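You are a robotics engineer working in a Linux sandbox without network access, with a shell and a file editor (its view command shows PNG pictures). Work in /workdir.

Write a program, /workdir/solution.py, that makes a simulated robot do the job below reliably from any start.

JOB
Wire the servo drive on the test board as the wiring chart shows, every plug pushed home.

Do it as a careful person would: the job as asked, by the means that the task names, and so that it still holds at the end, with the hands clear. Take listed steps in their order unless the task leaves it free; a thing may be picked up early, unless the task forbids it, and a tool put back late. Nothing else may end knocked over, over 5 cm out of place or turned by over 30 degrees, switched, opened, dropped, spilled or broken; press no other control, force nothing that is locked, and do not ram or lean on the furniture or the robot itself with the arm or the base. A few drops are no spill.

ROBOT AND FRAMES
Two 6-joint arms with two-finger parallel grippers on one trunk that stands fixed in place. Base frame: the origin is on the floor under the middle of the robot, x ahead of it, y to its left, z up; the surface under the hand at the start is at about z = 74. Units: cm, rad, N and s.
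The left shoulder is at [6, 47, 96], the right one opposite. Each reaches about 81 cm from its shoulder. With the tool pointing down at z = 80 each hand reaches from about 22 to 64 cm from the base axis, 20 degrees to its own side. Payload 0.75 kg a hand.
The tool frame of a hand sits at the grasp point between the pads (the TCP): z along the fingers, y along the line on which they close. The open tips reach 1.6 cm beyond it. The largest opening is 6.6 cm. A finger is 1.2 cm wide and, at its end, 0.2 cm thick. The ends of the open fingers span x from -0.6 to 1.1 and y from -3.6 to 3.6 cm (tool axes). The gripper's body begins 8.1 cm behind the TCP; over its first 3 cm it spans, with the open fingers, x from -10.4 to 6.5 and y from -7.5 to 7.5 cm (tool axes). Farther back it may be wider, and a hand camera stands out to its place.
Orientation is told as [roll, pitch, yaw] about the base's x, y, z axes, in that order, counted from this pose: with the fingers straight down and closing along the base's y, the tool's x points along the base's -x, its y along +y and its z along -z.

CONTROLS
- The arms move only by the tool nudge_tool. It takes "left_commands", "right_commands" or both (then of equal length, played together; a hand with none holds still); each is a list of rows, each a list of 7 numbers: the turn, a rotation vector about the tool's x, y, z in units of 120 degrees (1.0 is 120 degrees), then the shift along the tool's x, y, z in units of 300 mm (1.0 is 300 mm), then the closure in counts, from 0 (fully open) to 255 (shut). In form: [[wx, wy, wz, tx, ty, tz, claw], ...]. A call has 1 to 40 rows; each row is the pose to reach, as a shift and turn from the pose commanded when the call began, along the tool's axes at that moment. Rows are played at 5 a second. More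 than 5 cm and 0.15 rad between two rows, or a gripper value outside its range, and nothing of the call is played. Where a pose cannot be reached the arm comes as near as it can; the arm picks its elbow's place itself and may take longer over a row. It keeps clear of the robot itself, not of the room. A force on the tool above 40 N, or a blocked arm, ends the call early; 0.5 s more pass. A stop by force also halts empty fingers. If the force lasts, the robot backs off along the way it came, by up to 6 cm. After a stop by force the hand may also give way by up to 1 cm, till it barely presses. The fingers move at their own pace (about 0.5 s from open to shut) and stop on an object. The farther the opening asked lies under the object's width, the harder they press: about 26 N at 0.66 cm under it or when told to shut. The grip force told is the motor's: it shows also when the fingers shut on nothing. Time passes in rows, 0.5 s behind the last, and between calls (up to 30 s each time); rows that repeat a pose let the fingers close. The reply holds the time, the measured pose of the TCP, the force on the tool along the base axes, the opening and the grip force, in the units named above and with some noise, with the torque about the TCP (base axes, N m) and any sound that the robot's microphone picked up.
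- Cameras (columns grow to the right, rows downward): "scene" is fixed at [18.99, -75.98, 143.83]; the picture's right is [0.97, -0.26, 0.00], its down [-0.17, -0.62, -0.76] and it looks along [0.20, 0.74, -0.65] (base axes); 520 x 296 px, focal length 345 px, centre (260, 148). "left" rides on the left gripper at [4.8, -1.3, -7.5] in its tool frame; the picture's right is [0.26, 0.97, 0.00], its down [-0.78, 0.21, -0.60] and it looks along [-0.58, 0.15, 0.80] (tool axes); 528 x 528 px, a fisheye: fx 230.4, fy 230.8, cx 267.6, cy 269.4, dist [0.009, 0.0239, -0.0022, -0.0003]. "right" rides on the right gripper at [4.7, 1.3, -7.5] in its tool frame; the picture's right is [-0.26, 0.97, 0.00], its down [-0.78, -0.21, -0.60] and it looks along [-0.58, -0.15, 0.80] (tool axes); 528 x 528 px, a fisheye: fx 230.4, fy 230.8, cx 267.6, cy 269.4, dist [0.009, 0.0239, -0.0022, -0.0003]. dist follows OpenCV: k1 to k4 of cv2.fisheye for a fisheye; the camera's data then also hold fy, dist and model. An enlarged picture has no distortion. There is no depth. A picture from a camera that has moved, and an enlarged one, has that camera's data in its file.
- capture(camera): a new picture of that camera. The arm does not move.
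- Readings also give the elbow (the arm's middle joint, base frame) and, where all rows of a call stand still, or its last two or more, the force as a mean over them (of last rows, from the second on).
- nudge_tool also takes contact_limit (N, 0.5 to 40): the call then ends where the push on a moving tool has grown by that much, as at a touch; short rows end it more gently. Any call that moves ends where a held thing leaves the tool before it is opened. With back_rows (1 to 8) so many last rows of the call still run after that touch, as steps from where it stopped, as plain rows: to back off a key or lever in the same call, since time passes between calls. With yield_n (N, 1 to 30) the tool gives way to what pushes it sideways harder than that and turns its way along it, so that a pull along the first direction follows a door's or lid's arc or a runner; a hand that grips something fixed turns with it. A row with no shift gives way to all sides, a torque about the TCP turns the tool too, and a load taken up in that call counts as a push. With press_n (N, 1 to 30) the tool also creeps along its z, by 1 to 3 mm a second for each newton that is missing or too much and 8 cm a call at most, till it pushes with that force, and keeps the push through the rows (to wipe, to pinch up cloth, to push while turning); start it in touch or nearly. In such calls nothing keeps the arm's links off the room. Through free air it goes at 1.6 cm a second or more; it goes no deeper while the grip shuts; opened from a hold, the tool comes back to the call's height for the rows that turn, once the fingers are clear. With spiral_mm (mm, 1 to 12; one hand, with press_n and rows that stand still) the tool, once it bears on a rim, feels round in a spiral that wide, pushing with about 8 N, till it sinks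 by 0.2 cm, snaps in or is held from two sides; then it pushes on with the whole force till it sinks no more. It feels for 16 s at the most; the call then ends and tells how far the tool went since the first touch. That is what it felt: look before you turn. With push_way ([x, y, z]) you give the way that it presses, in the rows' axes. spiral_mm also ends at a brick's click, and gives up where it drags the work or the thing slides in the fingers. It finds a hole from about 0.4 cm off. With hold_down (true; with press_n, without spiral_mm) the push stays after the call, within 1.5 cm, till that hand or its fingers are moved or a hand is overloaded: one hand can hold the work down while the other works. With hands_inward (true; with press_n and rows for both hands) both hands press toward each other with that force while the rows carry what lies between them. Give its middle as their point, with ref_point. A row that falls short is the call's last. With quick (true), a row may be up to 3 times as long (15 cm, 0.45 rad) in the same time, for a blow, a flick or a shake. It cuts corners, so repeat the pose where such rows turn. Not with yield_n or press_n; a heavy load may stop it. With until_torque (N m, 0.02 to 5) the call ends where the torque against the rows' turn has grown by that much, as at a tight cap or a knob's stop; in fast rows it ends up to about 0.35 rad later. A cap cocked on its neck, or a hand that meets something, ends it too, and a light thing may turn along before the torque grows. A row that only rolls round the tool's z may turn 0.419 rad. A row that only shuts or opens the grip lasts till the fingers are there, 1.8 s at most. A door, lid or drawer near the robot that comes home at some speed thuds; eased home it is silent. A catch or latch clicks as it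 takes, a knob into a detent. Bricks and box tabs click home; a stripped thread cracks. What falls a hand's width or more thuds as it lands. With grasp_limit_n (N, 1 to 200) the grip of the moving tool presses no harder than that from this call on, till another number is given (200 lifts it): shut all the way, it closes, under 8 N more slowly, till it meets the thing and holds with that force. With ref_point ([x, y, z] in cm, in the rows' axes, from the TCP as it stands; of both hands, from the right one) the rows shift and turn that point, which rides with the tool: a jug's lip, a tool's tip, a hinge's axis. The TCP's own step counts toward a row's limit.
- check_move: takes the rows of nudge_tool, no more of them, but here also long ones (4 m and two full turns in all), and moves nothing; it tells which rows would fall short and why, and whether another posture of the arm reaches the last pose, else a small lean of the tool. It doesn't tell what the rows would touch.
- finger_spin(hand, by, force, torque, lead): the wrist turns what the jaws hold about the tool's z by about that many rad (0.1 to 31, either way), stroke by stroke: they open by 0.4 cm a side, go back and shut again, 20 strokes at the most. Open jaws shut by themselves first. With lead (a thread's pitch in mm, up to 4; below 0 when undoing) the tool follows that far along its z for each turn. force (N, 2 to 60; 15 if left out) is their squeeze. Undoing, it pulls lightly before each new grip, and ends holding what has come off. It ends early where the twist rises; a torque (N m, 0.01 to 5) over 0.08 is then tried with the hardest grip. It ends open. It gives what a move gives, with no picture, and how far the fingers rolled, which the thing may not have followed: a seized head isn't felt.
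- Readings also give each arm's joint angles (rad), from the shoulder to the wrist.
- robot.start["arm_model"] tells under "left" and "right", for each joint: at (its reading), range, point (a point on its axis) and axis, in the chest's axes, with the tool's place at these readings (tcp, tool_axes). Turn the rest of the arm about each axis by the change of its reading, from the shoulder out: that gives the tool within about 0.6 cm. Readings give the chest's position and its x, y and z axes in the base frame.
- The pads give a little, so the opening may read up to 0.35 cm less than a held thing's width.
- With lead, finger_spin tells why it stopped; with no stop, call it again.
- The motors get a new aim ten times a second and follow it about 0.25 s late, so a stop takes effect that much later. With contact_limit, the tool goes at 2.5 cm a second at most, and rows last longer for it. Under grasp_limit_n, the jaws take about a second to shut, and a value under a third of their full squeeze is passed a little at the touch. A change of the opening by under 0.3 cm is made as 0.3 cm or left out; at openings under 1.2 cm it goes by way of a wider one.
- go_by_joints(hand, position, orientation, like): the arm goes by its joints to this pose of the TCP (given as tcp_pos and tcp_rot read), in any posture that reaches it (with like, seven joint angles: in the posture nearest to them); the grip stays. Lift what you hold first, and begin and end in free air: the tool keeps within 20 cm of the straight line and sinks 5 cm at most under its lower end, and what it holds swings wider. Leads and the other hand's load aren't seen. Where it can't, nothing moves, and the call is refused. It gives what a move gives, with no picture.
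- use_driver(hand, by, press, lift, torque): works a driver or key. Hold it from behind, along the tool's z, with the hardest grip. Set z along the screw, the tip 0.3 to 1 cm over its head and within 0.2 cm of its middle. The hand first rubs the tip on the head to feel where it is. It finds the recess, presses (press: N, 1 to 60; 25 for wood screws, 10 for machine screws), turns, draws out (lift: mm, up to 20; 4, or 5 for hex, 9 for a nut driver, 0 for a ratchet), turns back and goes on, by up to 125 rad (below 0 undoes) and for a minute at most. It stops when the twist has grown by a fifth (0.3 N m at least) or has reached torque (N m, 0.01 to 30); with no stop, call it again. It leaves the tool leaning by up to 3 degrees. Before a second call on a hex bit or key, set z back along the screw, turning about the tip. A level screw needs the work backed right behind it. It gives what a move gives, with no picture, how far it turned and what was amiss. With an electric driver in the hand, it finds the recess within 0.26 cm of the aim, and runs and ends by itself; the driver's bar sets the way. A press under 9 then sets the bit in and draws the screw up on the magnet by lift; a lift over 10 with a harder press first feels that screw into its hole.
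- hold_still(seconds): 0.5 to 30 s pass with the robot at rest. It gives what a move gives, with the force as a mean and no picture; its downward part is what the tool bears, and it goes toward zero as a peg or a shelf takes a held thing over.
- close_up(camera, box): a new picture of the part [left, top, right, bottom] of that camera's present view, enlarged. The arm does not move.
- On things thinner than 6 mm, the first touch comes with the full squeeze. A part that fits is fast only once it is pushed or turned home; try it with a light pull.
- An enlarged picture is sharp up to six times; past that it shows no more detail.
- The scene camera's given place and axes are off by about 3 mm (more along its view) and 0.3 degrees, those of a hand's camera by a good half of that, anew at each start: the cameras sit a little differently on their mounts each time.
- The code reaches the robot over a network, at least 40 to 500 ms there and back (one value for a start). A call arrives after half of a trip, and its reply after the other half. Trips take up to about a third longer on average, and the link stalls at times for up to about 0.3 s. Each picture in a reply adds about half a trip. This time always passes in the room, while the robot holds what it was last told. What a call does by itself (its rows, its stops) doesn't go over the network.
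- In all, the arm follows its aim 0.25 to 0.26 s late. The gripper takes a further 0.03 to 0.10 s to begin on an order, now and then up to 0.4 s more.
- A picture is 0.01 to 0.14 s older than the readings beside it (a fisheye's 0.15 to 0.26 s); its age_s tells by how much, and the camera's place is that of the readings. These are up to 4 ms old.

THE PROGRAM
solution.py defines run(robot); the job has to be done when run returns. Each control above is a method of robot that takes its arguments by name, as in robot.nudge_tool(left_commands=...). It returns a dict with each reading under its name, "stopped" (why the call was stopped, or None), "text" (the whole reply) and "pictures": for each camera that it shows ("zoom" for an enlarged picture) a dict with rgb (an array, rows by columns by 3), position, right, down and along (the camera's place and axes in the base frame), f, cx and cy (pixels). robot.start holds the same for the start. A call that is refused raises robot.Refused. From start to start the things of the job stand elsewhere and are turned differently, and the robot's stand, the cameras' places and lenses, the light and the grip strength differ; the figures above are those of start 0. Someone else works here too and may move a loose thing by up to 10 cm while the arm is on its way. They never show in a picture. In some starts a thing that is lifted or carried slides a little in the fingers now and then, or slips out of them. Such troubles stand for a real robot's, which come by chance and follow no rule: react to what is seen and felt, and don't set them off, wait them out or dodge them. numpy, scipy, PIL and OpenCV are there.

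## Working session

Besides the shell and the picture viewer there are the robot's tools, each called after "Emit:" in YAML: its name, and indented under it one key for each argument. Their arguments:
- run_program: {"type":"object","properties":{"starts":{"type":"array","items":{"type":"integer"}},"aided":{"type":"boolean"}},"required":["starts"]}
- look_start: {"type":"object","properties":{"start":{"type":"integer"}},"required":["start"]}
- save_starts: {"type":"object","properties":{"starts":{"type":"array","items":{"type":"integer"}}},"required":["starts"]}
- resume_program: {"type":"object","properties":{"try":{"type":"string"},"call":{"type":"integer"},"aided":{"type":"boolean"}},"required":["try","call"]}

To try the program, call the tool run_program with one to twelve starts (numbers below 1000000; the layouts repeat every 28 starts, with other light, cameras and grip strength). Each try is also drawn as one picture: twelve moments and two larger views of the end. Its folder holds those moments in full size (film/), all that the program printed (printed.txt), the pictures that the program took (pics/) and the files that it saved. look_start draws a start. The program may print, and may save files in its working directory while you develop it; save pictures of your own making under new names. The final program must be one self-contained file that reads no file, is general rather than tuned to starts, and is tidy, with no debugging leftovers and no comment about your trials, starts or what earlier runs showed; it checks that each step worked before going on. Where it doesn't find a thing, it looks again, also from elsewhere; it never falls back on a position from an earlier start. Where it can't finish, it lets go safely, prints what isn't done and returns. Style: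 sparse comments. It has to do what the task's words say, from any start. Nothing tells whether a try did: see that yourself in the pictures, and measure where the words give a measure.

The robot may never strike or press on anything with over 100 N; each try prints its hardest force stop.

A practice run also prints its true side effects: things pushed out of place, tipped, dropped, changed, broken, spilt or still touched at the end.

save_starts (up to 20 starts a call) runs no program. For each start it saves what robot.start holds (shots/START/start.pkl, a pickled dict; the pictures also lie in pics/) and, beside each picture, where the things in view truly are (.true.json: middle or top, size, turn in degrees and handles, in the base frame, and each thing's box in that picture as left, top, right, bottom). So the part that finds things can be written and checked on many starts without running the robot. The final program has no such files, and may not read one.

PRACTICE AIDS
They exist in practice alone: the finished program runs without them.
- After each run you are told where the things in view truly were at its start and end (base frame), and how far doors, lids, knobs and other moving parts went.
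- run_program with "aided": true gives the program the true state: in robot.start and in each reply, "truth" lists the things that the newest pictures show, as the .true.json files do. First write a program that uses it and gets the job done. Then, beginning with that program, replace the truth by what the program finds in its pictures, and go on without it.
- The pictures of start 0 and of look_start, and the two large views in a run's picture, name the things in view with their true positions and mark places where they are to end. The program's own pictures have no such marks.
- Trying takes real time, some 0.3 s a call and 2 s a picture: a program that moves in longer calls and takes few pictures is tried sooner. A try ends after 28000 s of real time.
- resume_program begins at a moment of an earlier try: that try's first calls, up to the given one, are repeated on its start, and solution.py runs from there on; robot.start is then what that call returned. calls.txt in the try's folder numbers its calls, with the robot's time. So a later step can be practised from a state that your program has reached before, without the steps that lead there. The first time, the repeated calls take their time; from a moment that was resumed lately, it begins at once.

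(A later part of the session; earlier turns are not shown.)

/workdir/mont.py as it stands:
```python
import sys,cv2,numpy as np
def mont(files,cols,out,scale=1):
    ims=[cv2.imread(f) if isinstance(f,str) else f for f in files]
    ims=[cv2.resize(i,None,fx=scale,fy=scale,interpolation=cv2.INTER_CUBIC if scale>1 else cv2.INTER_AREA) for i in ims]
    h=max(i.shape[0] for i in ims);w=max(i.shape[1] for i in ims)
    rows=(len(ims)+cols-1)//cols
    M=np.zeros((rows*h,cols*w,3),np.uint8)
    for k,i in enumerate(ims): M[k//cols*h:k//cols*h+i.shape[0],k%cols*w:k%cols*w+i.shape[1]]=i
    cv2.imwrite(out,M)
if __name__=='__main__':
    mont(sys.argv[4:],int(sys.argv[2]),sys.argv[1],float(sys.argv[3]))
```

View /workdir/v/a.png

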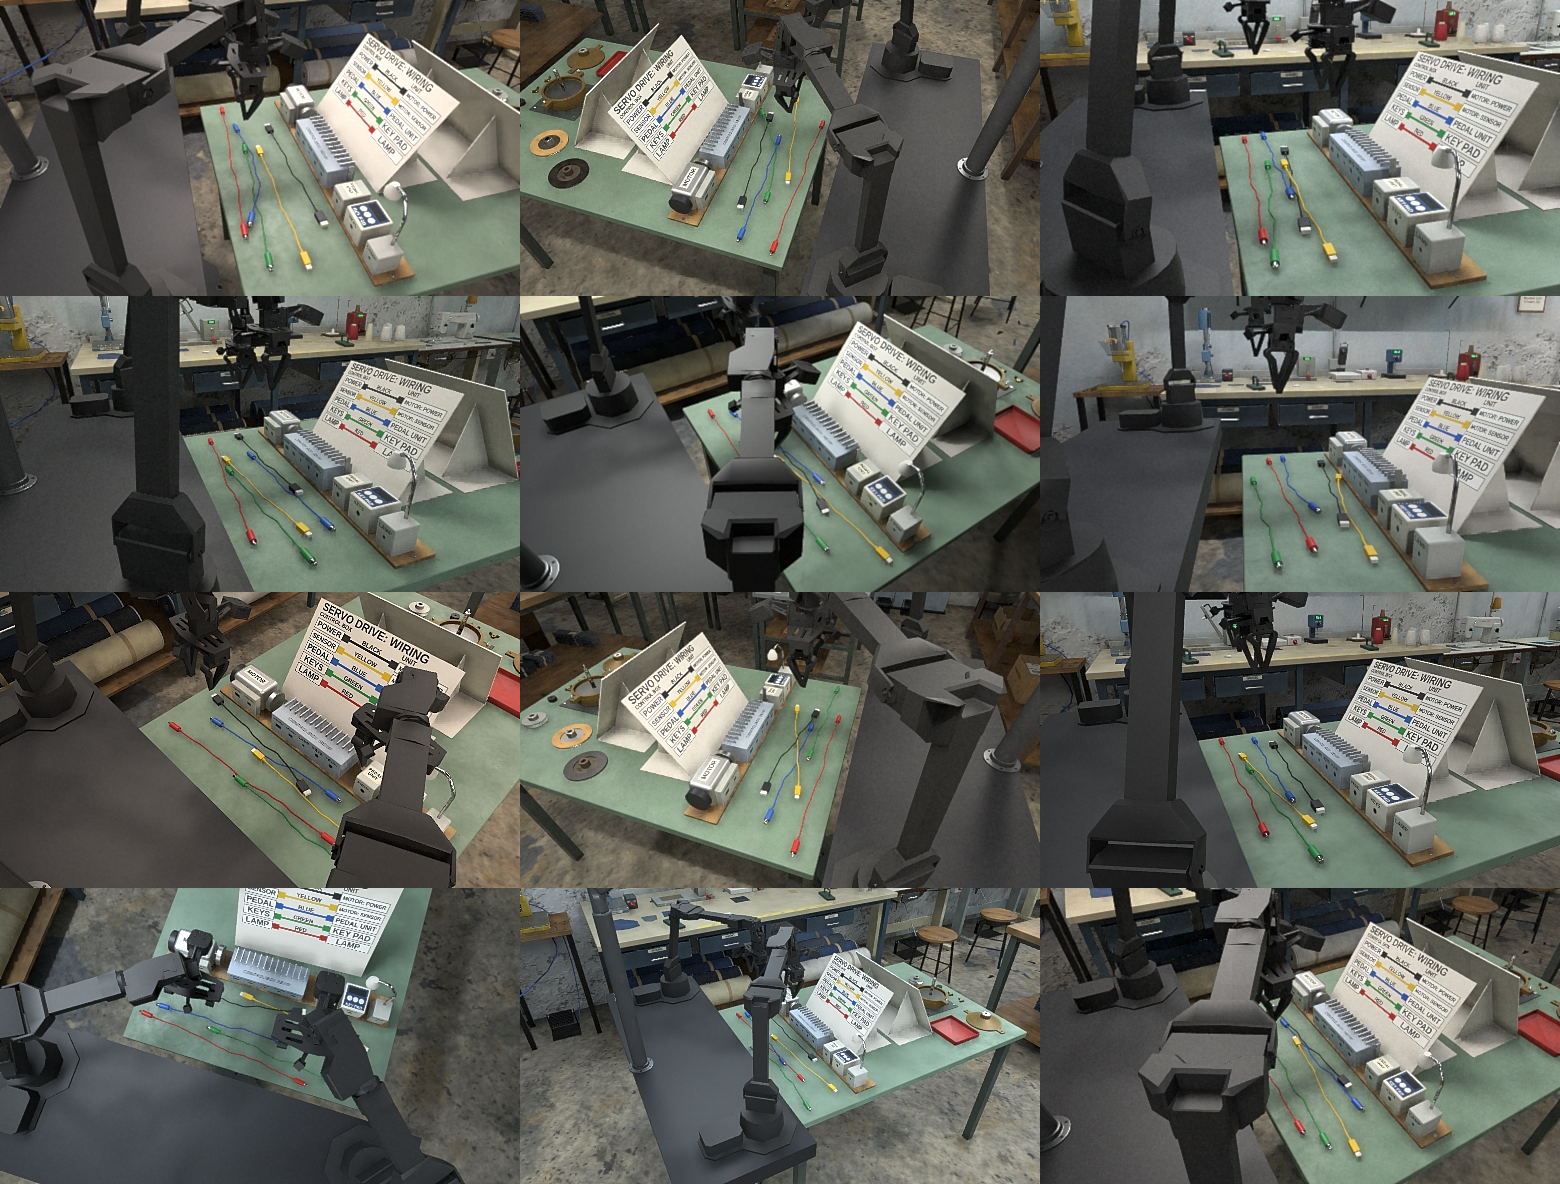

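View /workdir/v/b.png

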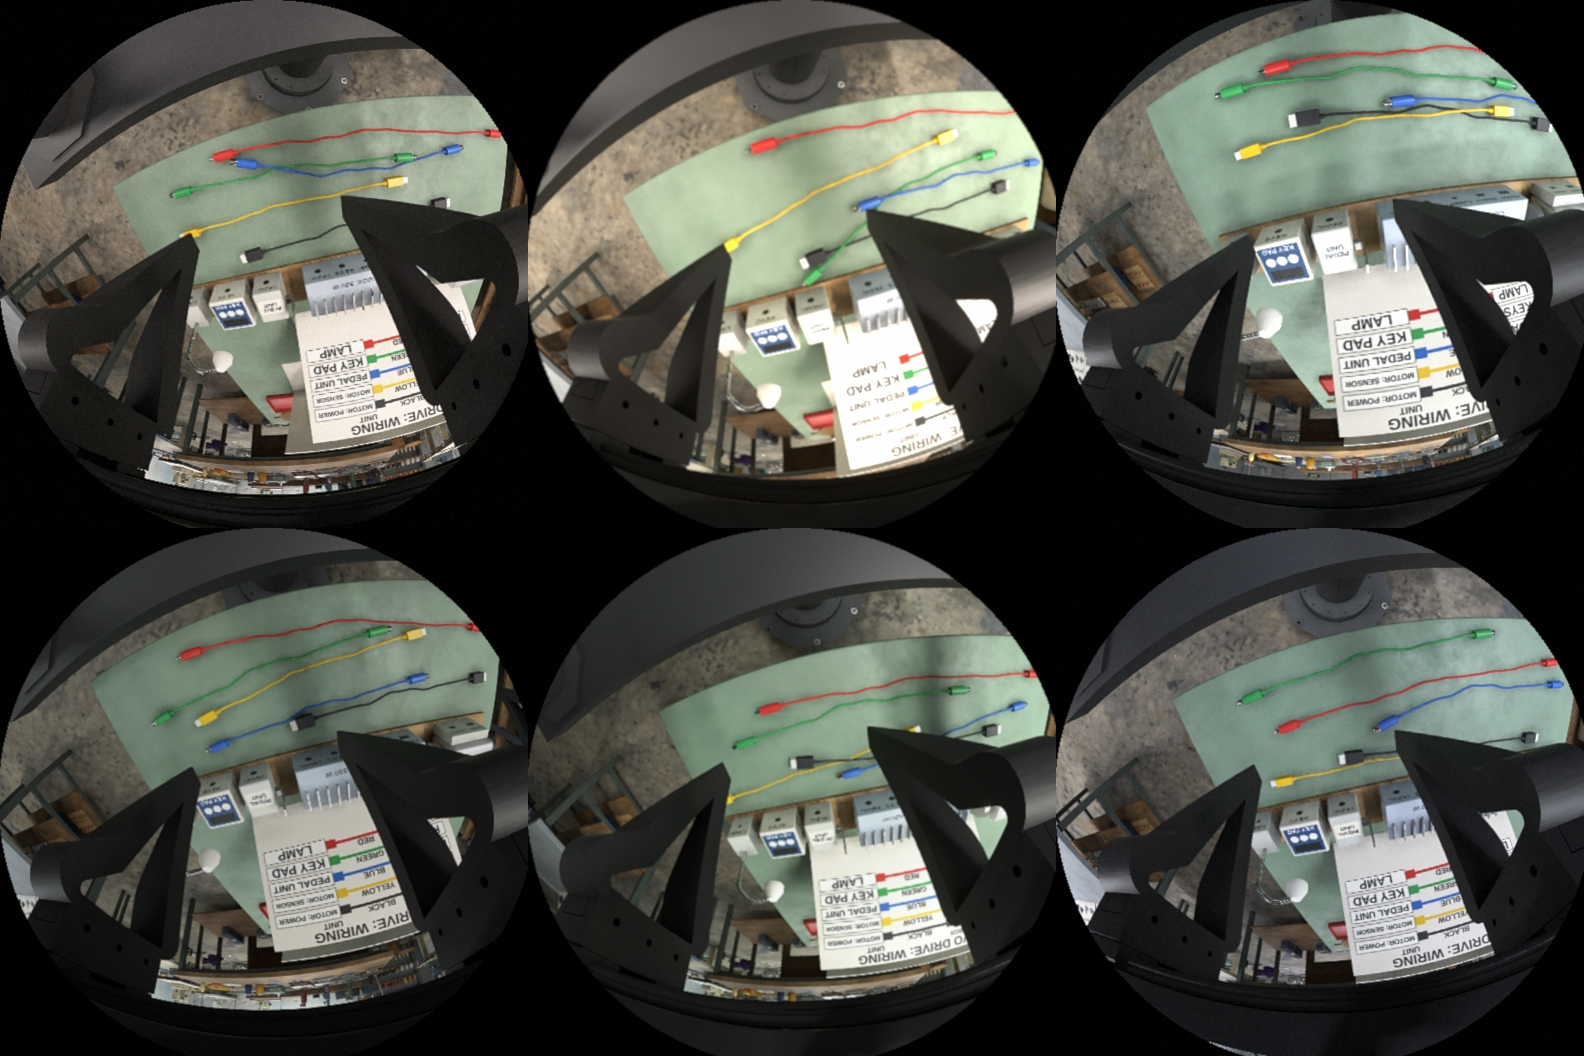

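```bash
cd /workdir; python3 -c "
import json,pickle
for s in range(32):
    T={}
    for c in ['scene','left','right']:
        for t in json.load(open(f'shots/{s}/pics/000_{c}.true.json'))['things']:
            T[(t['name'],tuple(t['centre']))]=t
    d=pickle.load(open(f'shots/{s}/start.pkl','rb'))
    print(s,'chart',[(t['centre'],t['yaw']) for k,t in T.items() if 'chart' in k[0]],'chest',d['chest position'],d['chest axes'][0],d['left_tcp_pos'],d['right_tcp_pos'], set(k[0] for k in T if 'plug' not in k[0] and 'lead' not in k[0]))
    print('    ',' '.join('%s(%.0f,%.0f,%.1f;%d,%d)'%(k[0][:3],*t['centre'],t['yaw'],t['tilt']) for k,t in sorted(T.items()) if 'plug' in k[0]))
"
cat > solution.py <<'E'
import numpy as np
from scipy.spatial.transform import Rotation as Rot
R0=np.diag([-1.,1,-1])
def Rof(rpy): return Rot.from_euler('xyz',rpy).as_matrix()@R0
def run(robot):
    s=robot.start
    print(s.keys())
    for cam in ['left','right']:
        for box in [[100,100,300,300],[250,100,450,300],[150,230,350,430]]:
            r=robot.close_up(camera=cam,box=box)
            p=r['pictures']['zoom']
            print({k:(v if k!='rgb' else v.shape) for k,v in p.items()})
    print(r['text'])
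    r=robot.go_by_joints(hand='right',position=[46,-8,86],orientation=[0,-0.5,0])
    print(r['text'])
    r=robot.capture(camera='right')
    print(r['text'])
    for box in [[100,100,300,300],[250,100,450,300],[150,130,350,330],[200,200,300,300]]:
        r=robot.close_up(camera='right',box=box)
        p=r['pictures']['zoom']
        print({k:(v if k!='rgb' else v.shape) for k,v in p.items()})
    r=robot.nudge_tool(right_commands=[[0,0,0,0,0,0,0]])
    print(r['text'], r['pictures'].keys())
    print(r.get('truth'))
E
```

```text
0 chart [([75.0, -1.7, 87.3], -89.0)] chest [0.0, -0.0, 96.0] [1.0, -0.0002, 0.0] [34.71, 7.0, 101.5] [30.96, -17.28, 105.26] {'wiring chart'}
     bla(46,12,74.7;3,90) bla(48,-27,74.7;-177,90) blu(31,-23,74.8;156,90) blu(35,15,74.8;7,90) gre(32,-35,74.8;175,90) gre(36,4,74.8;-5,90) red(28,-26,74.8;177,90) red(32,26,74.8;-4,90) yel(40,2,74.7;1,90) yel(40,-37,74.7;-179,90)
1 chart [] chest [-0.0, 0.01, 95.98] [1.0, -0.0002, 0.0] [30.73, 17.75, 111.33] [32.84, -13.39, 99.16] set()
     bla(43,26,74.7;6,90) bla(47,-13,74.7;-174,90) blu(39,36,74.8;-1,90) blu(40,-3,74.8;-174,90) gre(36,22,74.8;5,90) gre(50,-14,74.9;-146,86) red(28,-15,74.8;179,90) red(29,37,74.8;-1,90) yel(32,12,74.7;12,90) yel(40,-25,74.7;-166,90)
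2 chart [([69.4, -3.9, 87.3], -89.0)] chest [0.01, -0.01, 96.0] [1.0, 0.0, 0.0] [28.1, 7.49, 104.98] [37.56, -18.26, 101.38] {'wiring chart'}
     bla(33,-20,74.7;174,90) bla(37,18,74.7;-6,90) blu(33,-7,74.8;180,90) blu(33,32,74.8;0,90) gre(25,-29,74.8;172,90) gre(31,10,74.8;-8,90) red(24,-22,74.8;177,90) red(27,30,74.8;-3,90) yel(35,-29,74.7;180,90) yel(35,9,74.7;-2,89)
3 chart [([68.7, -4.0, 87.3], -88.0)] chest [-0.0, -0.01, 96.0] [1.0, 0.0, 0.0] [33.64, 10.9, 99.2] [32.24, -14.76, 105.54] {'wiring chart'}
     bla(39,29,74.7;4,90) bla(42,-10,74.7;-175,90) blu(38,13,74.8;6,90) blu(42,-26,74.8;-174,90) gre(29,6,74.8;6,90) gre(33,-33,74.8;-174,90) red(25,-24,74.8;176,90) red(29,28,74.8;-4,90) yel(30,13,74.7;9,90) yel(36,-25,74.7;-171,90)
4 chart [] chest [0.0, 0.0, 95.99] [1.0, -0.0002, 0.0] [42.79, 33.21, 102.48] [28.35, -6.27, 104.4] set()
     bla(43,-11,74.8;170,90) bla(43,28,74.7;4,90) blu(39,35,74.8;10,90) blu(47,-3,74.8;-174,90) gre(35,19,74.8;-1,90) gre(37,-20,74.8;-176,90) red(32,-14,74.8;179,90) red(32,38,74.8;0,90) yel(41,9,74.7;16,90) yel(47,-29,74.7;-173,90)
5 chart [] chest [0.01, 0.0, 96.0] [1.0, 0.0, 0.0] [30.15, 18.73, 108.34] [32.87, -13.23, 103.31] set()
     bla(46,-12,74.7;174,90) bla(49,27,74.7;-4,90) blu(38,33,74.8;0,90) blu(41,-5,74.8;-163,90) gre(28,14,74.8;4,90) gre(31,-25,74.8;-176,90) red(33,31,74.8;5,90) red(37,-21,74.8;-175,90) yel(47,-25,74.7;178,90) yel(51,13,74.7;-14,90)
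6 chart [([68.7, -7.0, 87.3], -89.0)] chest [-0.01, 0.01, 96.01] [1.0, -0.0002, 0.0] [28.28, 6.38, 105.62] [37.53, -31.39, 102.18] {'wiring chart'}
     bla(40,-14,74.8;165,89) bla(44,25,74.7;-5,90) blu(38,18,74.8;7,90) blu(43,-20,74.8;-178,90) gre(30,-2,74.8;3,90) gre(31,-41,74.8;-177,90) red(28,25,74.8;6,90) red(34,-27,74.8;-174,90) yel(37,-37,74.7;179,90) yel(38,1,74.7;-1,90)
7 chart [] chest [0.01, -0.01, 96.0] [1.0, 0.0, 0.0] [30.36, 18.33, 111.26] [32.46, -14.15, 106.07] set()
     bla(34,-16,74.7;173,90) bla(39,22,74.7;1,90) blu(34,-8,74.8;-177,90) blu(35,31,74.8;-2,90) gre(29,-34,74.8;178,90) gre(30,6,74.8;-2,90) red(25,-15,74.8;179,90) red(26,37,74.8;-1,90) yel(30,21,74.7;11,90) yel(41,-16,74.7;-166,90)
8 chart [] chest [0.02, -0.02, 96.02] [1.0, 0.0, 0.0] [30.25, 18.39, 108.14] [28.15, -6.82, 107.11] set()
     bla(40,-12,74.7;177,90) bla(42,26,74.7;-3,90) blu(35,-6,74.8;179,90) blu(37,33,74.8;-3,90) gre(30,12,74.8;3,90) gre(32,-27,74.8;-177,90) red(26,-16,74.8;179,90) red(27,36,74.8;-2,90) yel(30,21,74.7;7,90) yel(35,-17,74.7;-172,90)
9 chart [([69.6, -13.2, 87.3], -88.0)] chest [-0.01, 0.02, 96.02] [1.0, -0.0002, 0.0] [34.51, 7.84, 99.01] [28.81, -20.7, 111.4] {'wiring chart'}
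     bla(40,20,74.7;2,90) bla(44,-18,74.7;-167,90) blu(33,-16,74.8;180,90) blu(33,22,74.8;0,90) gre(26,-34,74.8;173,90) gre(30,5,74.8;-7,90) red(23,-25,74.8;173,90) red(29,27,74.8;-7,90) yel(39,-40,74.7;173,90) yel(44,-2,74.7;-7,90)
10 chart [] chest [-0.02, -0.0, 95.99] [1.0, 0.0, 0.0] [32.69, 13.76, 102.8] [29.99, -18.71, 111.27] set()
     bla(42,22,74.7;3,90) bla(44,-16,74.7;-177,90) blu(32,-13,74.8;179,89) blu(33,26,74.8;-2,90) gre(25,-0,74.8;21,90) gre(28,-39,74.8;176,90) red(29,27,74.8;4,90) red(33,-25,74.8;-175,90) yel(36,3,74.7;7,90) yel(41,-35,74.7;-173,90)
11 chart [([73.2, 3.1, 87.3], -89.0)] chest [-0.0, -0.01, 96.01] [1.0, 0.0, 0.0] [32.65, 13.79, 99.16] [26.33, -12.16, 108.41] {'wiring chart'}
     bla(44,28,74.7;4,90) bla(47,-11,74.7;-175,90) blu(44,19,74.8;4,90) blu(46,-19,74.8;-177,90) gre(33,-24,74.8;177,90) gre(35,15,74.8;-3,90) red(30,34,74.8;0,90) red(30,-18,74.8;-180,90) yel(38,-29,74.7;172,90) yel(43,9,74.7;-6,90)
12 chart [] chest [0.01, -0.0, 96.0] [1.0, 0.0, 0.0] [30.83, 17.56, 106.9] [34.17, -9.15, 98.99] set()
     bla(38,-10,74.7;171,90) bla(44,28,74.7;-9,90) blu(45,39,74.8;5,90) blu(49,0,74.8;179,90) gre(36,-27,74.8;-174,90) gre(48,8,75.0;-48,86) red(30,-10,74.8;173,90) red(36,42,74.8;-7,90) yel(44,-14,74.7;173,90) yel(49,24,74.7;-6,90)
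13 chart [([68.3, -8.6, 87.3], -90.0)] chest [-0.0, -0.01, 95.98] [1.0, -0.0002, 0.0] [32.05, 15.14, 102.31] [35.72, -21.72, 104.76] {'wiring chart'}
     bla(42,-9,74.7;179,90) bla(43,29,74.7;-1,90) blu(33,-13,74.8;173,90) blu(38,25,74.8;-7,90) gre(25,-37,74.8;173,90) gre(30,2,74.8;-7,90) red(26,-26,74.8;179,90) red(26,26,74.8;-1,90) yel(31,-33,74.7;170,90) yel(38,5,74.7;-10,90)
14 chart [([69.0, -4.0, 87.3], -89.0)] chest [-0.01, 0.0, 95.98] [1.0, -0.0002, 0.0] [32.9, 13.17, 99.1] [38.05, -17.37, 99.11] {'wiring chart'}
     bla(38,21,74.7;8,90) bla(44,-17,74.8;-171,89) blu(27,16,74.8;4,90) blu(32,-22,74.8;-174,90) gre(30,-30,74.8;-178,90) gre(32,9,74.8;-12,90) red(24,-26,74.8;177,90) red(26,26,74.8;-3,90) yel(39,-34,74.7;173,90) yel(44,4,74.7;-7,90)
15 chart [] chest [-0.01, 0.0, 95.99] [1.0, -0.0002, 0.0] [26.45, 12.02, 108.64] [30.5, -17.99, 110.43] set()
     bla(38,26,74.7;5,90) bla(42,-12,74.7;-175,90) blu(34,30,74.8;1,90) blu(36,-9,74.8;-171,90) gre(30,2,74.8;4,90) gre(32,-37,74.8;-176,90) red(27,30,74.8;8,90) red(35,-21,74.8;-172,90) yel(36,1,74.7;4,90) yel(38,-38,74.7;-176,90)
16 chart [([68.9, -5.4, 87.3], -90.0)] chest [0.01, 0.0, 96.0] [1.0, 0.0, 0.0] [33.23, 12.22, 101.6] [32.24, -14.57, 104.64] {'wiring chart'}
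     bla(40,29,74.7;2,90) bla(42,-10,74.7;-178,90) blu(35,-11,74.8;180,90) blu(36,28,74.8;0,90) gre(28,9,74.8;1,90) gre(28,-30,74.8;-179,90) red(24,-20,74.8;179,90) red(25,32,74.8;-1,90) yel(38,-27,74.7;178,90) yel(39,11,74.7;-2,90)
17 chart [([73.1, 11.0, 87.3], -90.0)] chest [0.01, -0.0, 96.01] [1.0, 0.0, 0.0] [36.28, 30.29, 105.29] [35.32, -1.62, 98.96] {'wiring chart'}
     bla(46,0,74.7;-177,90) bla(47,39,74.7;-4,90) blu(39,4,74.8;175,90) blu(42,43,74.8;-5,90) gre(28,22,74.8;4,90) gre(30,-17,74.8;-176,90) red(33,43,74.8;6,90) red(38,-9,74.8;-174,90) yel(43,29,74.7;2,90) yel(44,-9,74.7;-177,90)
18 chart [] chest [0.01, 0.01, 95.98] [1.0, -0.0002, 0.0] [27.72, 8.48, 105.48] [34.47, -23.78, 108.28] set()
     bla(37,14,74.8;11,90) bla(41,-24,74.7;-176,90) blu(35,-14,74.8;171,90) blu(40,24,74.8;-7,90) gre(26,-43,74.8;177,90) gre(37,-7,74.9;-33,87) red(25,-27,74.8;180,90) red(25,25,74.8;0,90) yel(28,5,74.7;4,90) yel(31,-33,74.7;-176,90)
19 chart [] chest [-0.01, 0.0, 96.0] [1.0, -0.0002, 0.0] [28.12, 7.28, 106.22] [27.14, -10.33, 106.36] set()
     bla(41,-8,74.7;176,90) bla(43,30,74.7;-4,90) blu(30,19,74.8;4,90) blu(33,-19,74.8;-176,90) gre(26,-35,74.8;177,90) gre(28,4,74.8;-3,90) red(24,24,74.8;0,90) red(24,-28,74.8;-180,90) yel(37,2,74.7;10,90) yel(44,-36,74.7;-170,90)
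20 chart [([70.3, -5.9, 87.3], -90.0)] chest [0.01, -0.01, 96.01] [1.0, -0.0002, 0.0] [27.79, 8.37, 106.68] [37.46, -18.67, 99.14] {'wiring chart'}
     bla(41,-25,74.7;179,90) bla(41,14,74.7;-1,90) blu(32,20,74.8;11,90) blu(39,-18,74.8;-170,90) gre(25,8,74.8;13,90) gre(31,-30,74.8;-177,90) red(26,31,74.8;7,90) red(32,-21,74.8;-173,90) yel(38,-38,74.7;178,90) yel(39,1,74.7;-2,90)
21 chart [([69.0, -4.3, 87.3], -92.0)] chest [0.01, 0.0, 96.0] [1.0, -0.0002, 0.0] [38.11, 17.21, 99.16] [32.74, -13.48, 99.16] {'wiring chart'}
     bla(40,33,74.7;1,90) bla(43,-5,74.7;-163,90) blu(34,31,74.8;0,90) blu(34,-8,74.8;-179,90) gre(24,-31,74.8;173,90) gre(28,8,74.8;-6,90) red(27,37,74.8;0,90) red(36,-12,74.8;-134,90) yel(37,13,74.7;0,90) yel(39,-26,74.7;-175,90)
22 chart [] chest [0.01, 0.0, 96.0] [1.0, 0.0, 0.0] [33.74, 10.84, 103.25] [32.45, -14.14, 105.63] set()
     bla(51,-8,74.7;177,90) bla(53,31,74.7;-3,90) blu(40,16,74.8;20,90) blu(53,-21,74.8;-161,90) gre(38,-40,74.8;177,90) gre(40,-1,74.8;-3,90) red(35,-31,74.8;180,90) red(36,21,74.8;0,90) yel(42,-32,74.7;172,90) yel(47,7,74.7;-5,90)
23 chart [] chest [0.0, -0.0, 96.0] [1.0, -0.0002, 0.0] [28.12, 7.15, 107.56] [31.18, -16.78, 104.39] set()
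     bla(38,-18,74.7;159,90) bla(38,20,74.7;3,90) blu(32,-13,74.8;171,90) blu(33,25,74.8;0,90) gre(30,-31,74.8;179,90) gre(30,9,74.8;-1,90) red(30,26,74.8;6,90) red(35,-26,74.8;-175,90) yel(38,11,74.7;24,89) yel(42,-27,74.7;-176,90)
24 chart [([68.1, -11.7, 87.3], -90.0)] chest [0.01, -0.0, 96.01] [1.0, -0.0002, 0.0] [28.07, 7.38, 106.76] [39.3, -27.77, 101.39] {'wiring chart'}
     bla(42,26,74.7;3,90) bla(44,-13,74.7;-177,90) blu(35,18,74.8;7,90) blu(40,-20,74.8;-174,90) gre(29,9,74.8;8,90) gre(33,-30,74.8;-179,90) red(23,-25,74.8;174,90) red(29,27,74.8;-6,90) yel(34,-38,74.7;173,90) yel(36,0,74.7;-1,90)
25 chart [([69.5, -1.0, 87.3], -90.0)] chest [0.01, -0.02, 95.98] [1.0, -0.0002, 0.0] [33.25, 12.02, 99.08] [36.38, -20.67, 101.92] {'wiring chart'}
     bla(39,-15,74.7;179,90) bla(40,24,74.7;-1,90) blu(33,30,74.8;0,90) blu(33,-8,74.8;-179,90) gre(32,15,74.8;0,90) gre(32,-24,74.8;-180,90) red(25,-23,74.8;178,90) red(27,29,74.8;-3,90) yel(36,-40,74.7;169,90) yel(44,-2,74.7;-11,90)
26 chart [] chest [-0.02, -0.0, 96.01] [1.0, -0.0002, 0.0] [31.45, 16.32, 106.49] [34.16, -9.26, 99.02] set()
     bla(43,22,74.7;7,90) bla(48,-16,74.7;-173,90) blu(38,30,74.8;1,90) blu(39,-9,74.8;-179,90) gre(34,-28,74.8;180,90) gre(34,12,74.8;0,90) red(30,28,74.8;0,90) red(30,-24,74.8;-180,90) yel(42,15,74.7;6,90) yel(46,-24,74.7;-174,90)
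27 chart [([69.7, -10.4, 87.3], -90.0)] chest [0.0, 0.0, 95.99] [1.0, 0.0, 0.0] [33.4, 11.89, 99.17] [31.84, -15.54, 102.91] {'wiring chart'}
     bla(38,18,74.7;-7,90) bla(40,-20,74.7;180,90) blu(31,-11,74.8;167,90) blu(35,28,74.8;0,90) gre(28,-40,74.8;176,90) gre(31,-1,74.8;-5,90) red(25,-27,74.8;175,90) red(29,25,74.8;-5,90) yel(32,-33,74.7;172,90) yel(39,5,74.7;2,90)
28 chart [([75.0, -1.7, 87.3], -89.0)] chest [0.01, -0.0, 96.01] [1.0, -0.0002, 0.0] [35.05, 5.03, 99.05] [36.33, -20.74, 104.4] {'wiring chart'}
     bla(46,12,74.7;3,90) bla(48,-27,74.7;-177,90) blu(31,-23,74.8;156,90) blu(35,15,74.8;7,90) gre(32,-35,74.8;175,90) gre(36,4,74.8;-5,90) red(28,-26,74.8;177,90) red(32,26,74.8;-4,90) yel(40,2,74.7;1,90) yel(40,-37,74.7;-179,90)
29 chart [] chest [-0.01, -0.01, 95.98] [1.0, 0.0, 0.0] [31.67, 15.96, 105.74] [34.3, -8.75, 99.04] set()
     bla(43,26,74.7;6,90) bla(47,-13,74.7;-174,90) blu(39,36,74.8;-1,90) blu(40,-3,74.8;-174,90) gre(36,22,74.8;5,90) gre(50,-14,74.9;-146,86) red(28,-15,74.8;179,90) red(29,37,74.8;-1,90) yel(32,12,74.7;12,90) yel(40,-25,74.7;-166,90)
30 chart [([69.4, -3.9, 87.3], -89.0)] chest [0.01, 0.02, 95.99] [1.0, 0.0, 0.0] [37.71, 18.18, 99.16] [37.43, -18.48, 99.17] {'wiring chart'}
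     bla(33,-20,74.7;174,90) bla(37,18,74.7;-6,90) blu(33,-7,74.8;180,90) blu(33,32,74.8;0,90) gre(25,-29,74.8;172,90) gre(31,10,74.8;-8,90) red(24,-22,74.8;177,90) red(27,30,74.8;-3,90) yel(35,-29,74.7;180,90) yel(35,9,74.7;-2,89)
31 chart [([68.7, -4.0, 87.3], -88.0)] chest [-0.01, -0.0, 96.0] [1.0, 0.0, 0.0] [33.96, 9.97, 99.15] [32.54, -13.99, 102.05] {'wiring chart'}
     bla(39,29,74.7;4,90) bla(42,-10,74.7;-175,90) blu(38,13,74.8;6,90) blu(42,-26,74.8;-174,90) gre(29,6,74.8;6,90) gre(33,-33,74.8;-174,90) red(25,-24,74.8;176,90) red(29,28,74.8;-4,90) yel(30,13,74.7;9,90) yel(36,-25,74.7;-171,90)
```

Emit:
run_program:
  starts: [0]
  aided: true

```text
start 0: the program ran to its end; ended at 7 s after 13 calls; force stops 0; side effects: none; picture: runs/003_start0/film.png
truly, at the start (base frame, cm): black lead middle [46.7, -7.6, 74.3]; black plug middle [45.5, 11.6, 74.7], turned 3.0 degrees; black plug middle [47.8, -26.9, 74.7], turned -177.0 degrees; yellow lead middle [39.9, -17.6, 74.3]; yellow plug middle [39.5, 1.7, 74.7], turned 1.0 degrees; yellow plug middle [40.0, -36.9, 74.7], turned -179.0 degrees; blue lead middle [35.7, -4.4, 74.4]; blue plug middle [35.0, 14.7, 74.8], turned 7.0 degrees; blue plug middle [31.0, -22.8, 74.8], turned 156.0 degrees; green lead middle [33.9, -15.6, 74.4]; green plug middle [35.5, 3.9, 74.8], turned -5.0 degrees; green plug middle [32.0, -35.1, 74.8], turned 175.0 degrees; red lead middle [30.6, 0.2, 74.3]; red plug middle [32.4, 26.3, 74.8], turned -4.0 degrees; red plug middle [28.5, -25.9, 74.8], turned 177.0 degrees; wiring chart middle [75.0, -1.7, 87.3], turned -89.0 degrees
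truly, at the end (base frame, cm): black lead middle [46.7, -7.6, 74.3]; black plug middle [45.5, 11.6, 74.7], turned 3.0 degrees; black plug middle [47.8, -26.9, 74.7], turned -177.0 degrees; yellow lead middle [39.9, -17.6, 74.3]; yellow plug middle [39.5, 1.7, 74.7], turned 1.0 degrees; yellow plug middle [40.0, -36.9, 74.7], turned -179.0 degrees; blue lead middle [35.7, -4.4, 74.4]; blue plug middle [35.0, 14.7, 74.8], turned 7.0 degrees; blue plug middle [31.0, -22.8, 74.8], turned 156.0 degrees; green lead middle [33.9, -15.6, 74.4]; green plug middle [35.5, 3.9, 74.8], turned -5.0 degrees; green plug middle [32.0, -35.1, 74.8], turned 175.0 degrees; red lead middle [30.6, 0.2, 74.3]; red plug middle [32.4, 26.3, 74.8], turned -4.0 degrees; red plug middle [28.5, -25.9, 74.8], turned 177.0 degrees; wiring chart middle [75.0, -1.7, 87.3], turned -89.0 degrees
64, 1.199]
right_elbow: [19.92, -29.2, 116.6]
right joints allow a turn about the tool's z of: [1.745, -4.189]
chest position: [0.0, -0.0, 96.0]
chest axes: [[1.0, 0.0, 0.0], [0.0, 1.0, 0.0], [0.0, 0.0, 1.0]] dict_keys([])
[{'name': 'black lead', 'centre': [46.7, -7.6, 74.3], 'corners': [[47.7, -24.6, 74.7], [45.7, 9.3, 74.7], [45.7, 9.3, 74.7], [47.7, -24.6, 74.7]], 'top_z': 74.7}, {'name': 'black plug', 'centre': [45.5, 11.6, 74.7], 'size': [2.2, 1.5, 5.0], 'yaw': 3.0, 'tilt': 90, 'foot_top_z': [74.0, 75.5]}, {'name': 'black plug', 'centre': [47.8, -26.9, 74.7], 'size': [2.2, 1.5, 5.0], 'yaw': -177.0, 'tilt': 90, 'foot_top_z': [74.0, 75.5]}, {'name': 'yellow lead', 'centre': [39.9, -17.6, 74.3], 'corners': [[40.0, -34.6, 74.7], [39.6, -0.6, 74.7], [39.6, -0.6, 74.7], [40.0, -34.6, 74.7]], 'top_z': 74.7}, {'name': 'yellow plug', 'centre': [39.5, 1.7, 74.7], 'size': [1.6, 1.4, 5.0], 'yaw': 1.0, 'tilt': 90, 'foot_top_z':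 [74.0, 75.4]}, {'name': 'yellow plug', 'centre': [40.0, -36.9, 74.7], 'size': [1.6, 1.4, 5.0], 'yaw': -179.0, 'tilt': 90, 'foot_top_z': [74.0, 75.4]}, {'name': 'blue lead', 'centre': [35.7, -4.4, 74.4], 'corners': [[35.3, 12.4, 74.8], [35.3, 12.4, 74.8], [31.9, -20.6, 74.8], [31.9, -20.6, 74.8]], 'top_z': 74.8}, {'name': 'blue plug', 'centre': [35.0, 14.7, 74.8], 'size': [1.6, 1.6, 5.1], 'yaw': 7.0, 'tilt': 90, 'foot_top_z': [73.9, 75.7]}, {'name': 'blue plug', 'centre': [31.0, -22.8, 74.8], 'size': [1.6, 1.6, 5.1], 'yaw': 156.0, 'tilt': 90, 'foot_top_z': [73.9, 75.7]}, {'name': 'green lead', 'centre': [33.9, -15.6, 74.4], 'corners': [[35.3, 1.6, 74.8], [35.3, 1.6, 74.8], [32.2, -32.8, 74.8], [32.2, -32.8, 74.8]], 'top_z': 74.8}, {'name': 'green plug', 'centre': [35.5, 3.9, 74.8], 'size': [1.6, 1.6, 5.1], 'yaw': -5.0, 'tilt': 90, 'foot_top_z': [73.9, 75.7]}, {'name': 'green plug', 'centre': [32.0, -35.1, 74.8], 'size': [1.6, 1.6, 5.1], 'yaw': 175.0, 'tilt': 90, 'foot_top_z': [73.9, 75.7]}, {'name': 'red lead', 'centre': [30.6, 0.2, 74.3], 'corners': [[32.2, 23.9, 74.8], [32.2, 23.9, 74.8], [28.6, -23.6, 74.8], [28.6, -23.6, 74.8]], 'top_z': 74.8}, {'name': 'red plug', 'centre': [32.4, 26.3, 74.8], 'size': [1.6, 1.6, 5.1], 'yaw': -4.0, 'tilt': 90, 'foot_top_z': [73.9, 75.7]}, {'name': 'red plug', 'centre': [28.5, -25.9, 74.8], 'size': [1.6, 1.6, 5.1], 'yaw': 177.0, 'tilt': 90, 'foot_top_z': [73.9, 75.7]}, {'name': 'wiring chart', 'centre': [75.0, -1.7, 87.3], 'size': [42.0, 19.3, 26.5], 'yaw': -89.0, 'tilt': 0, 'foot_top_z': [74.0, 100.5]}]
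```

```bash
cd /workdir; ls -R runs/003_start0; cat runs/003_start0/calls.txt; cut -c1-600 runs/003_start0/printed.txt
```

```text
runs/003_start0:
calls.txt
film
film.png
pics
printed.txt
solution.py

runs/003_start0/film:
00_0s.png
01_0s.png
02_0s.png
03_5s.png
04_5s.png
05_5s.png
06_5s.png
07_5s.png
08_5s.png
09_7s.png
10_7s.png
11_7s.png

runs/003_start0/pics:
000_left.json
000_left.png
000_right.json
000_right.png
000_scene.json
000_scene.png
001_zoom.json
001_zoom.png
002_zoom.json
002_zoom.png
003_zoom.json
003_zoom.png
004_zoom.json
004_zoom.png
005_zoom.json
005_zoom.png
006_zoom.json
006_zoom.png
008_right.json
008_right.png
009_zoom.json
009_zoom.png
010_zoom.json
010_zoom.png
012_zoom.json
012_zoom.png
013_zoom.json
013_zoom.png
1 0.2 s close_up
2 0.6 s close_up
3 0.9 s close_up
4 1.3 s close_up
5 1.8 s close_up
6 2.2 s close_up
7 4.1 s go_by_joints
8 4.3 s capture
9 4.7 s close_up
10 5.1 s close_up
11 5.6 s close_up
12 6.0 s close_up
13 7.1 s nudge_tool
dict_keys(['stopped', 'text', 't', 'left_tcp_pos', 'left_tcp_rot', 'left_ft_force', 'left_moment', 'left_gripper_width', 'left_gripper_force', 'left_joint angles', 'left_elbow', 'right_tcp_pos', 'right_tcp_rot', 'right_ft_force', 'right_moment', 'right_gripper_width', 'right_gripper_force', 'right_joint angles', 'right_elbow', 'chest position', 'chest axes', 'truth', 'pictures', 'arm_model'])
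{'position': array([ 29.94,   5.58, 108.99]), 'right': array([-0.2539,  0.9671,  0.0139]), 'down': array([0.7807, 0.1964, 0.5932]), 'along': array([ 0.571 ,  0.1615, -0.8049]), 'f': 414.2, 'cx': 456.7, 'cy': 461.0, 'age_s': 0.185, 'rgb': (528, 528, 3)}
{'position': array([ 29.93,   5.57, 108.99]), 'right': array([-0.2538,  0.9671,  0.0137]), 'down': array([0.781 , 0.1966, 0.5927]), 'along': array([ 0.5706,  0.1612, -0.8053]), 'f': 390.6, 'cx': 36.0, 'cy': 459.1, 'age_s': 0.2, 'rgb': (528, 528, 3)}
{'position': array([ 29.93,   5.57, 108.99]), 'right': array([-0.2538,  0.9671,  0.0137]), 'down': array([0.781 , 0.1966, 0.5927]), 'along': array([ 0.5706,  0.1612, -0.8053]), 'f': 473.3, 'cx': 317.2, 'cy': 92.1, 'age_s': 0.181, 'rgb': (528, 528, 3)}
{'position': array([ 26.16, -15.93, 112.83]), 'right': array([ 0.255 ,  0.967 , -0.0075]), 'down': array([ 0.7791, -0.2008,  0.5938]), 'along': array([ 0.5727, -0.1573, -0.8045]), 'f': 414.2, 'cx': 456.7, 'cy': 461.0, 'age_s': 0.239, 'rgb': (528, 528, 3)}
{'position': array([ 26.16, -15.93, 112.83]), 'right': array([ 0.255 ,  0.967 , -0.0075]), 'down': array([ 0.7791, -0.2008,  0.5938]), 'along': array([ 0.5727, -0.1573, -0.8045]), 'f': 390.6, 'cx': 36.0, 'cy': 459.1, 'age_s': 0.227, 'rgb': (528, 528, 3)}
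{'position': array([ 26.16, -15.93, 112.83]), 'right': array([ 0.255 ,  0.967 , -0.0075]), 'down': array([ 0.7791, -0.2008,  0.5938]), 'along': array([ 0.5727, -0.1573, -0.8045]), 'f': 473.3, 'cx': 317.2, 'cy': 92.1, 'age_s': 0.235, 'rgb': (528, 528, 3)}
2.05 times; it has an f, cx and cy of its own
t: 4.1
left_tcp_pos: [34.7, 7.0, 101.5]
left_tcp_rot: [0.011, 0.009, 0.0]
left_ft_force: [0.8, -1.6, 1.6]
left_moment: [0.08, -0.03, 0.01]
left_gripper_width: 6.61
left_gripper_force: 0.1
left_joint angles: [0.948, 0.499, 0.0, 1.007, 0.002, 1.651, 0.946]
left_elbow: [17.4, 31.1, 119.51]
right_tcp_pos: [45.64, -8.57, 85.25]
right_tcp_rot: [-0.017, -0.478, 0.007]
right_ft_force: [-8.2, -10.7, 1.6]
right_moment: [-0.23, 0.17, -0.12]
right_gripper_width: 6.61
right_gripper_force: 0.0
right_joint angles: [0.904, 0.634, 0.0, 1.41, -0.508, 0.866, 1.19]
right_elbow: [19.89, -29.3, 116.68]
chest position: [0.0, -0.0, 96.0]
chest axes: [[1.0, 0.0, 0.0], [0.0, 1.0, 0.0], [0.0, 0.0, 1.0]]
taken
{'position': array([37.89, -7.11, 89.66]), 'right': array([0.2298, 0.9675, 0.1061]), 'down': array([ 0.4066, -0.1945,  0.8927]), 'along': array([ 0.8842, -0.1619, -0.4381]), 'f': 414.2, 'cx': 456.7, 'cy': 461.0, 'age_s': 0.226, 'rgb': (528, 528, 3)}
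{'position': array([37.89, -7.11, 89.66]), 'right': array([0.2298, 0.9675, 0.106 ]), 'down': array([ 0.4065, -0.1944,  0.8927]), 'along': array([ 0.8843, -0.1619, -0.438 ]), 'f': 390.6, 'cx': 36.0, 'cy': 459.1, 'age_s': 0.24, 'rgb': (528, 528, 3)}
{'position': array([37.89, -7.11, 89.66]), 'right': array([0.2298, 0.9675, 0.106 ]), 'down': array([ 0.4065, -0.1944,  0.8927]), 'along': array([ 0.8843, -0.1619, -0.438 ]), 'f': 496.4, 'cx': 316.8, 'cy': 378.5, 'age_s': 0.235, 'rgb': (528, 528, 3)}
{'position': array([37.89, -7.11, 89.66]), 'right': array([0.2298, 0.9675, 0.106 ]), 'down': array([ 0.4065, -0.1944,  0.8927]), 'along': array([ 0.8843, -0.1619, -0.438 ]), 'f': 1155.2, 'cx': 359.6, 'cy': 368.9, 'age_s': 0.226, 'rgb': (528, 528, 3)}
t: 7.1
left_tcp_pos: [34.7, 7.0, 101.5]
left_tcp_rot: [0.011, 0.009, 0.0]
left_ft_force: [0.5, -1.5, 1.5]
left_mean force: [0.83, -1.4, 0.62]
left_moment: [0.09, -0.03, -0.02]
left_gripper_width: 6.61
left_gripper_force: 0.1
left_joint angles: [0.948, 0.499, 0.0, 1.007, 0.002, 1.651, 0.946]
left_elbow: [17.4, 31.1, 119.51]
right_tcp_pos: [45.71, -8.46, 85.26]
right_tcp_rot: [-0.018, -0.485, 0.005]
right_ft_force: [-8.4, -11.6, 1.7]
right_mean force: [-8.14, -11.36, 1.23]
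right_moment: [0.09, 0.01, -0.01]
right_gripper_width: 6.61
right_gripper_force: 0.0
right_joint angles: [0.906, 0.635, 0.0, 1.408, -0.517, 0.864, 1.199]
right_elbow: [19.92, -29.2, 116.6]
right joints allow a turn about the tool's z of: [1.745, -4.189]
chest position: [0.0, -0.0, 96.0]
chest axes: [[1.0, 0.0, 0.0], [0.0, 1.0, 0.0], [0.0, 0.0, 1.0]] dict_keys([])
[{'name': 'black lead', 'centre': [46.7, -7.6, 74.3], 'corners': [[47.7, -24.6, 74.7], [45.7, 9.3, 74.7], [45.7, 9.3, 74.7], [47.7, -24.6, 74.7]], 'top_z': 74.7}, {'name': 'black plug', 'centre': [45.5, 11.6, 74.7], 'size': [2.2, 1.5, 5.0], 'yaw': 3.0, 'tilt': 90, 'foot_top_z': [74.0, 75.5]}, {'name': 'black plug', 'centre': [47.8, -26.9, 74.7], 'size': [2.2, 1.5, 5.0], 'yaw': -177.0, 'tilt': 90, 'foot_top_z': [74.0, 75.5]}, {'name': 'yellow lead', 'centre': [39.9, -17.6, 74.3], 'corners': [[40.0, -34.6, 74.7], [39.6, -0.6, 74.7], [39.6, -0.6, 74.7], [40.0, -34.6, 74.7]], 'top_z': 74.7}, {'nam
```

View /workdir/runs/003_start0/film.png

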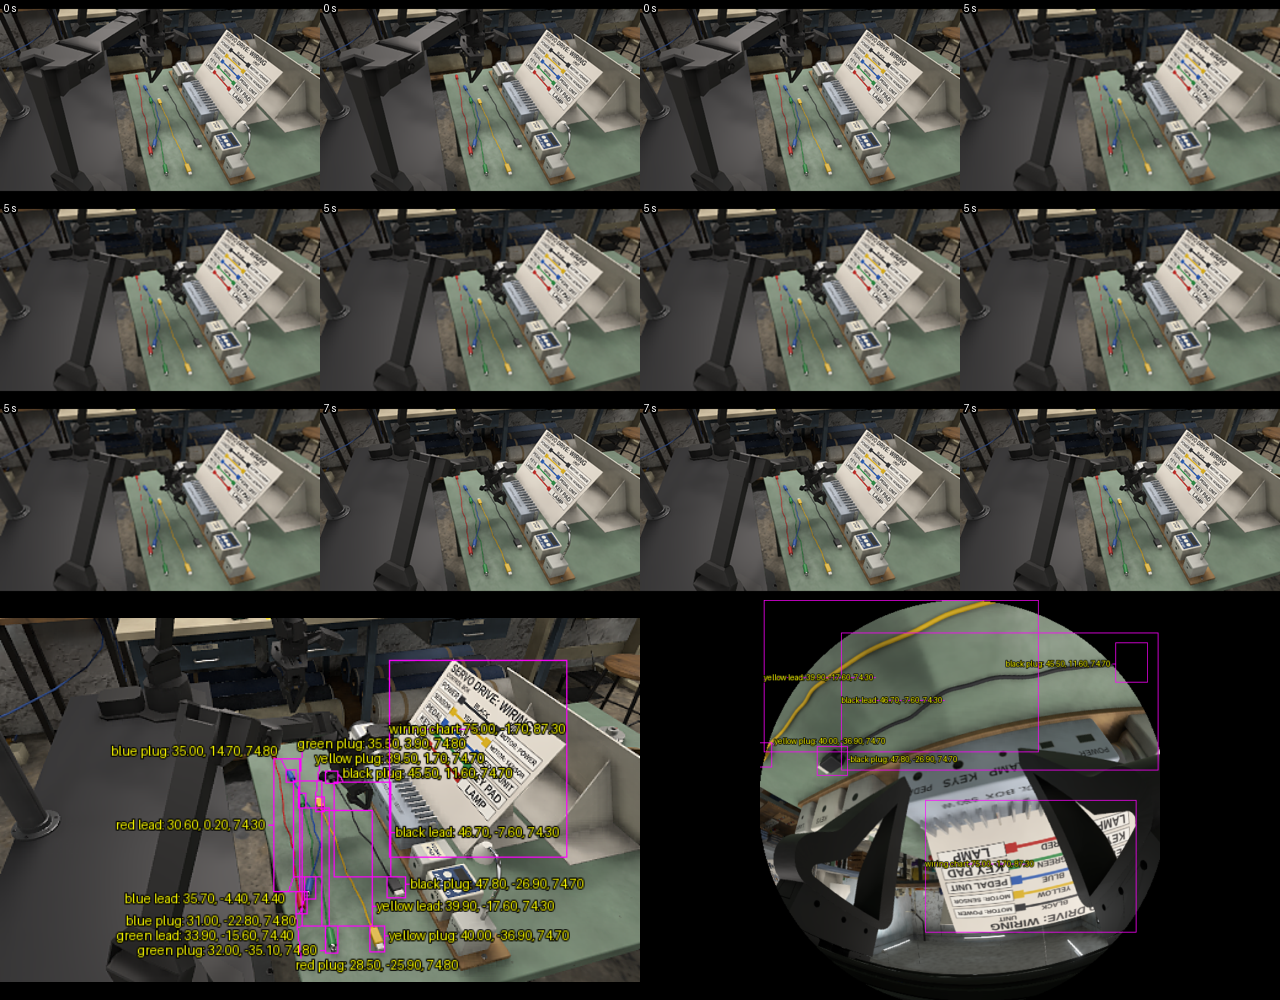

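```bash
cd /workdir; P=runs/003_start0/pics; python3 - <<'E'
import cv2
from mont import mont
P='runs/003_start0/pics/'
fs=['001_zoom','002_zoom','003_zoom','004_zoom','005_zoom','006_zoom','008_right','009_zoom','010_zoom','012_zoom','013_zoom']
mont([cv2.imread(P+f+'.png')[::-1,::-1] for f in fs[:6]],3,'v/a.png')
mont([cv2.imread(P+f+'.png')[::-1,::-1] for f in fs[6:]],3,'v/b.png')
E
```

```text
(no output)
```

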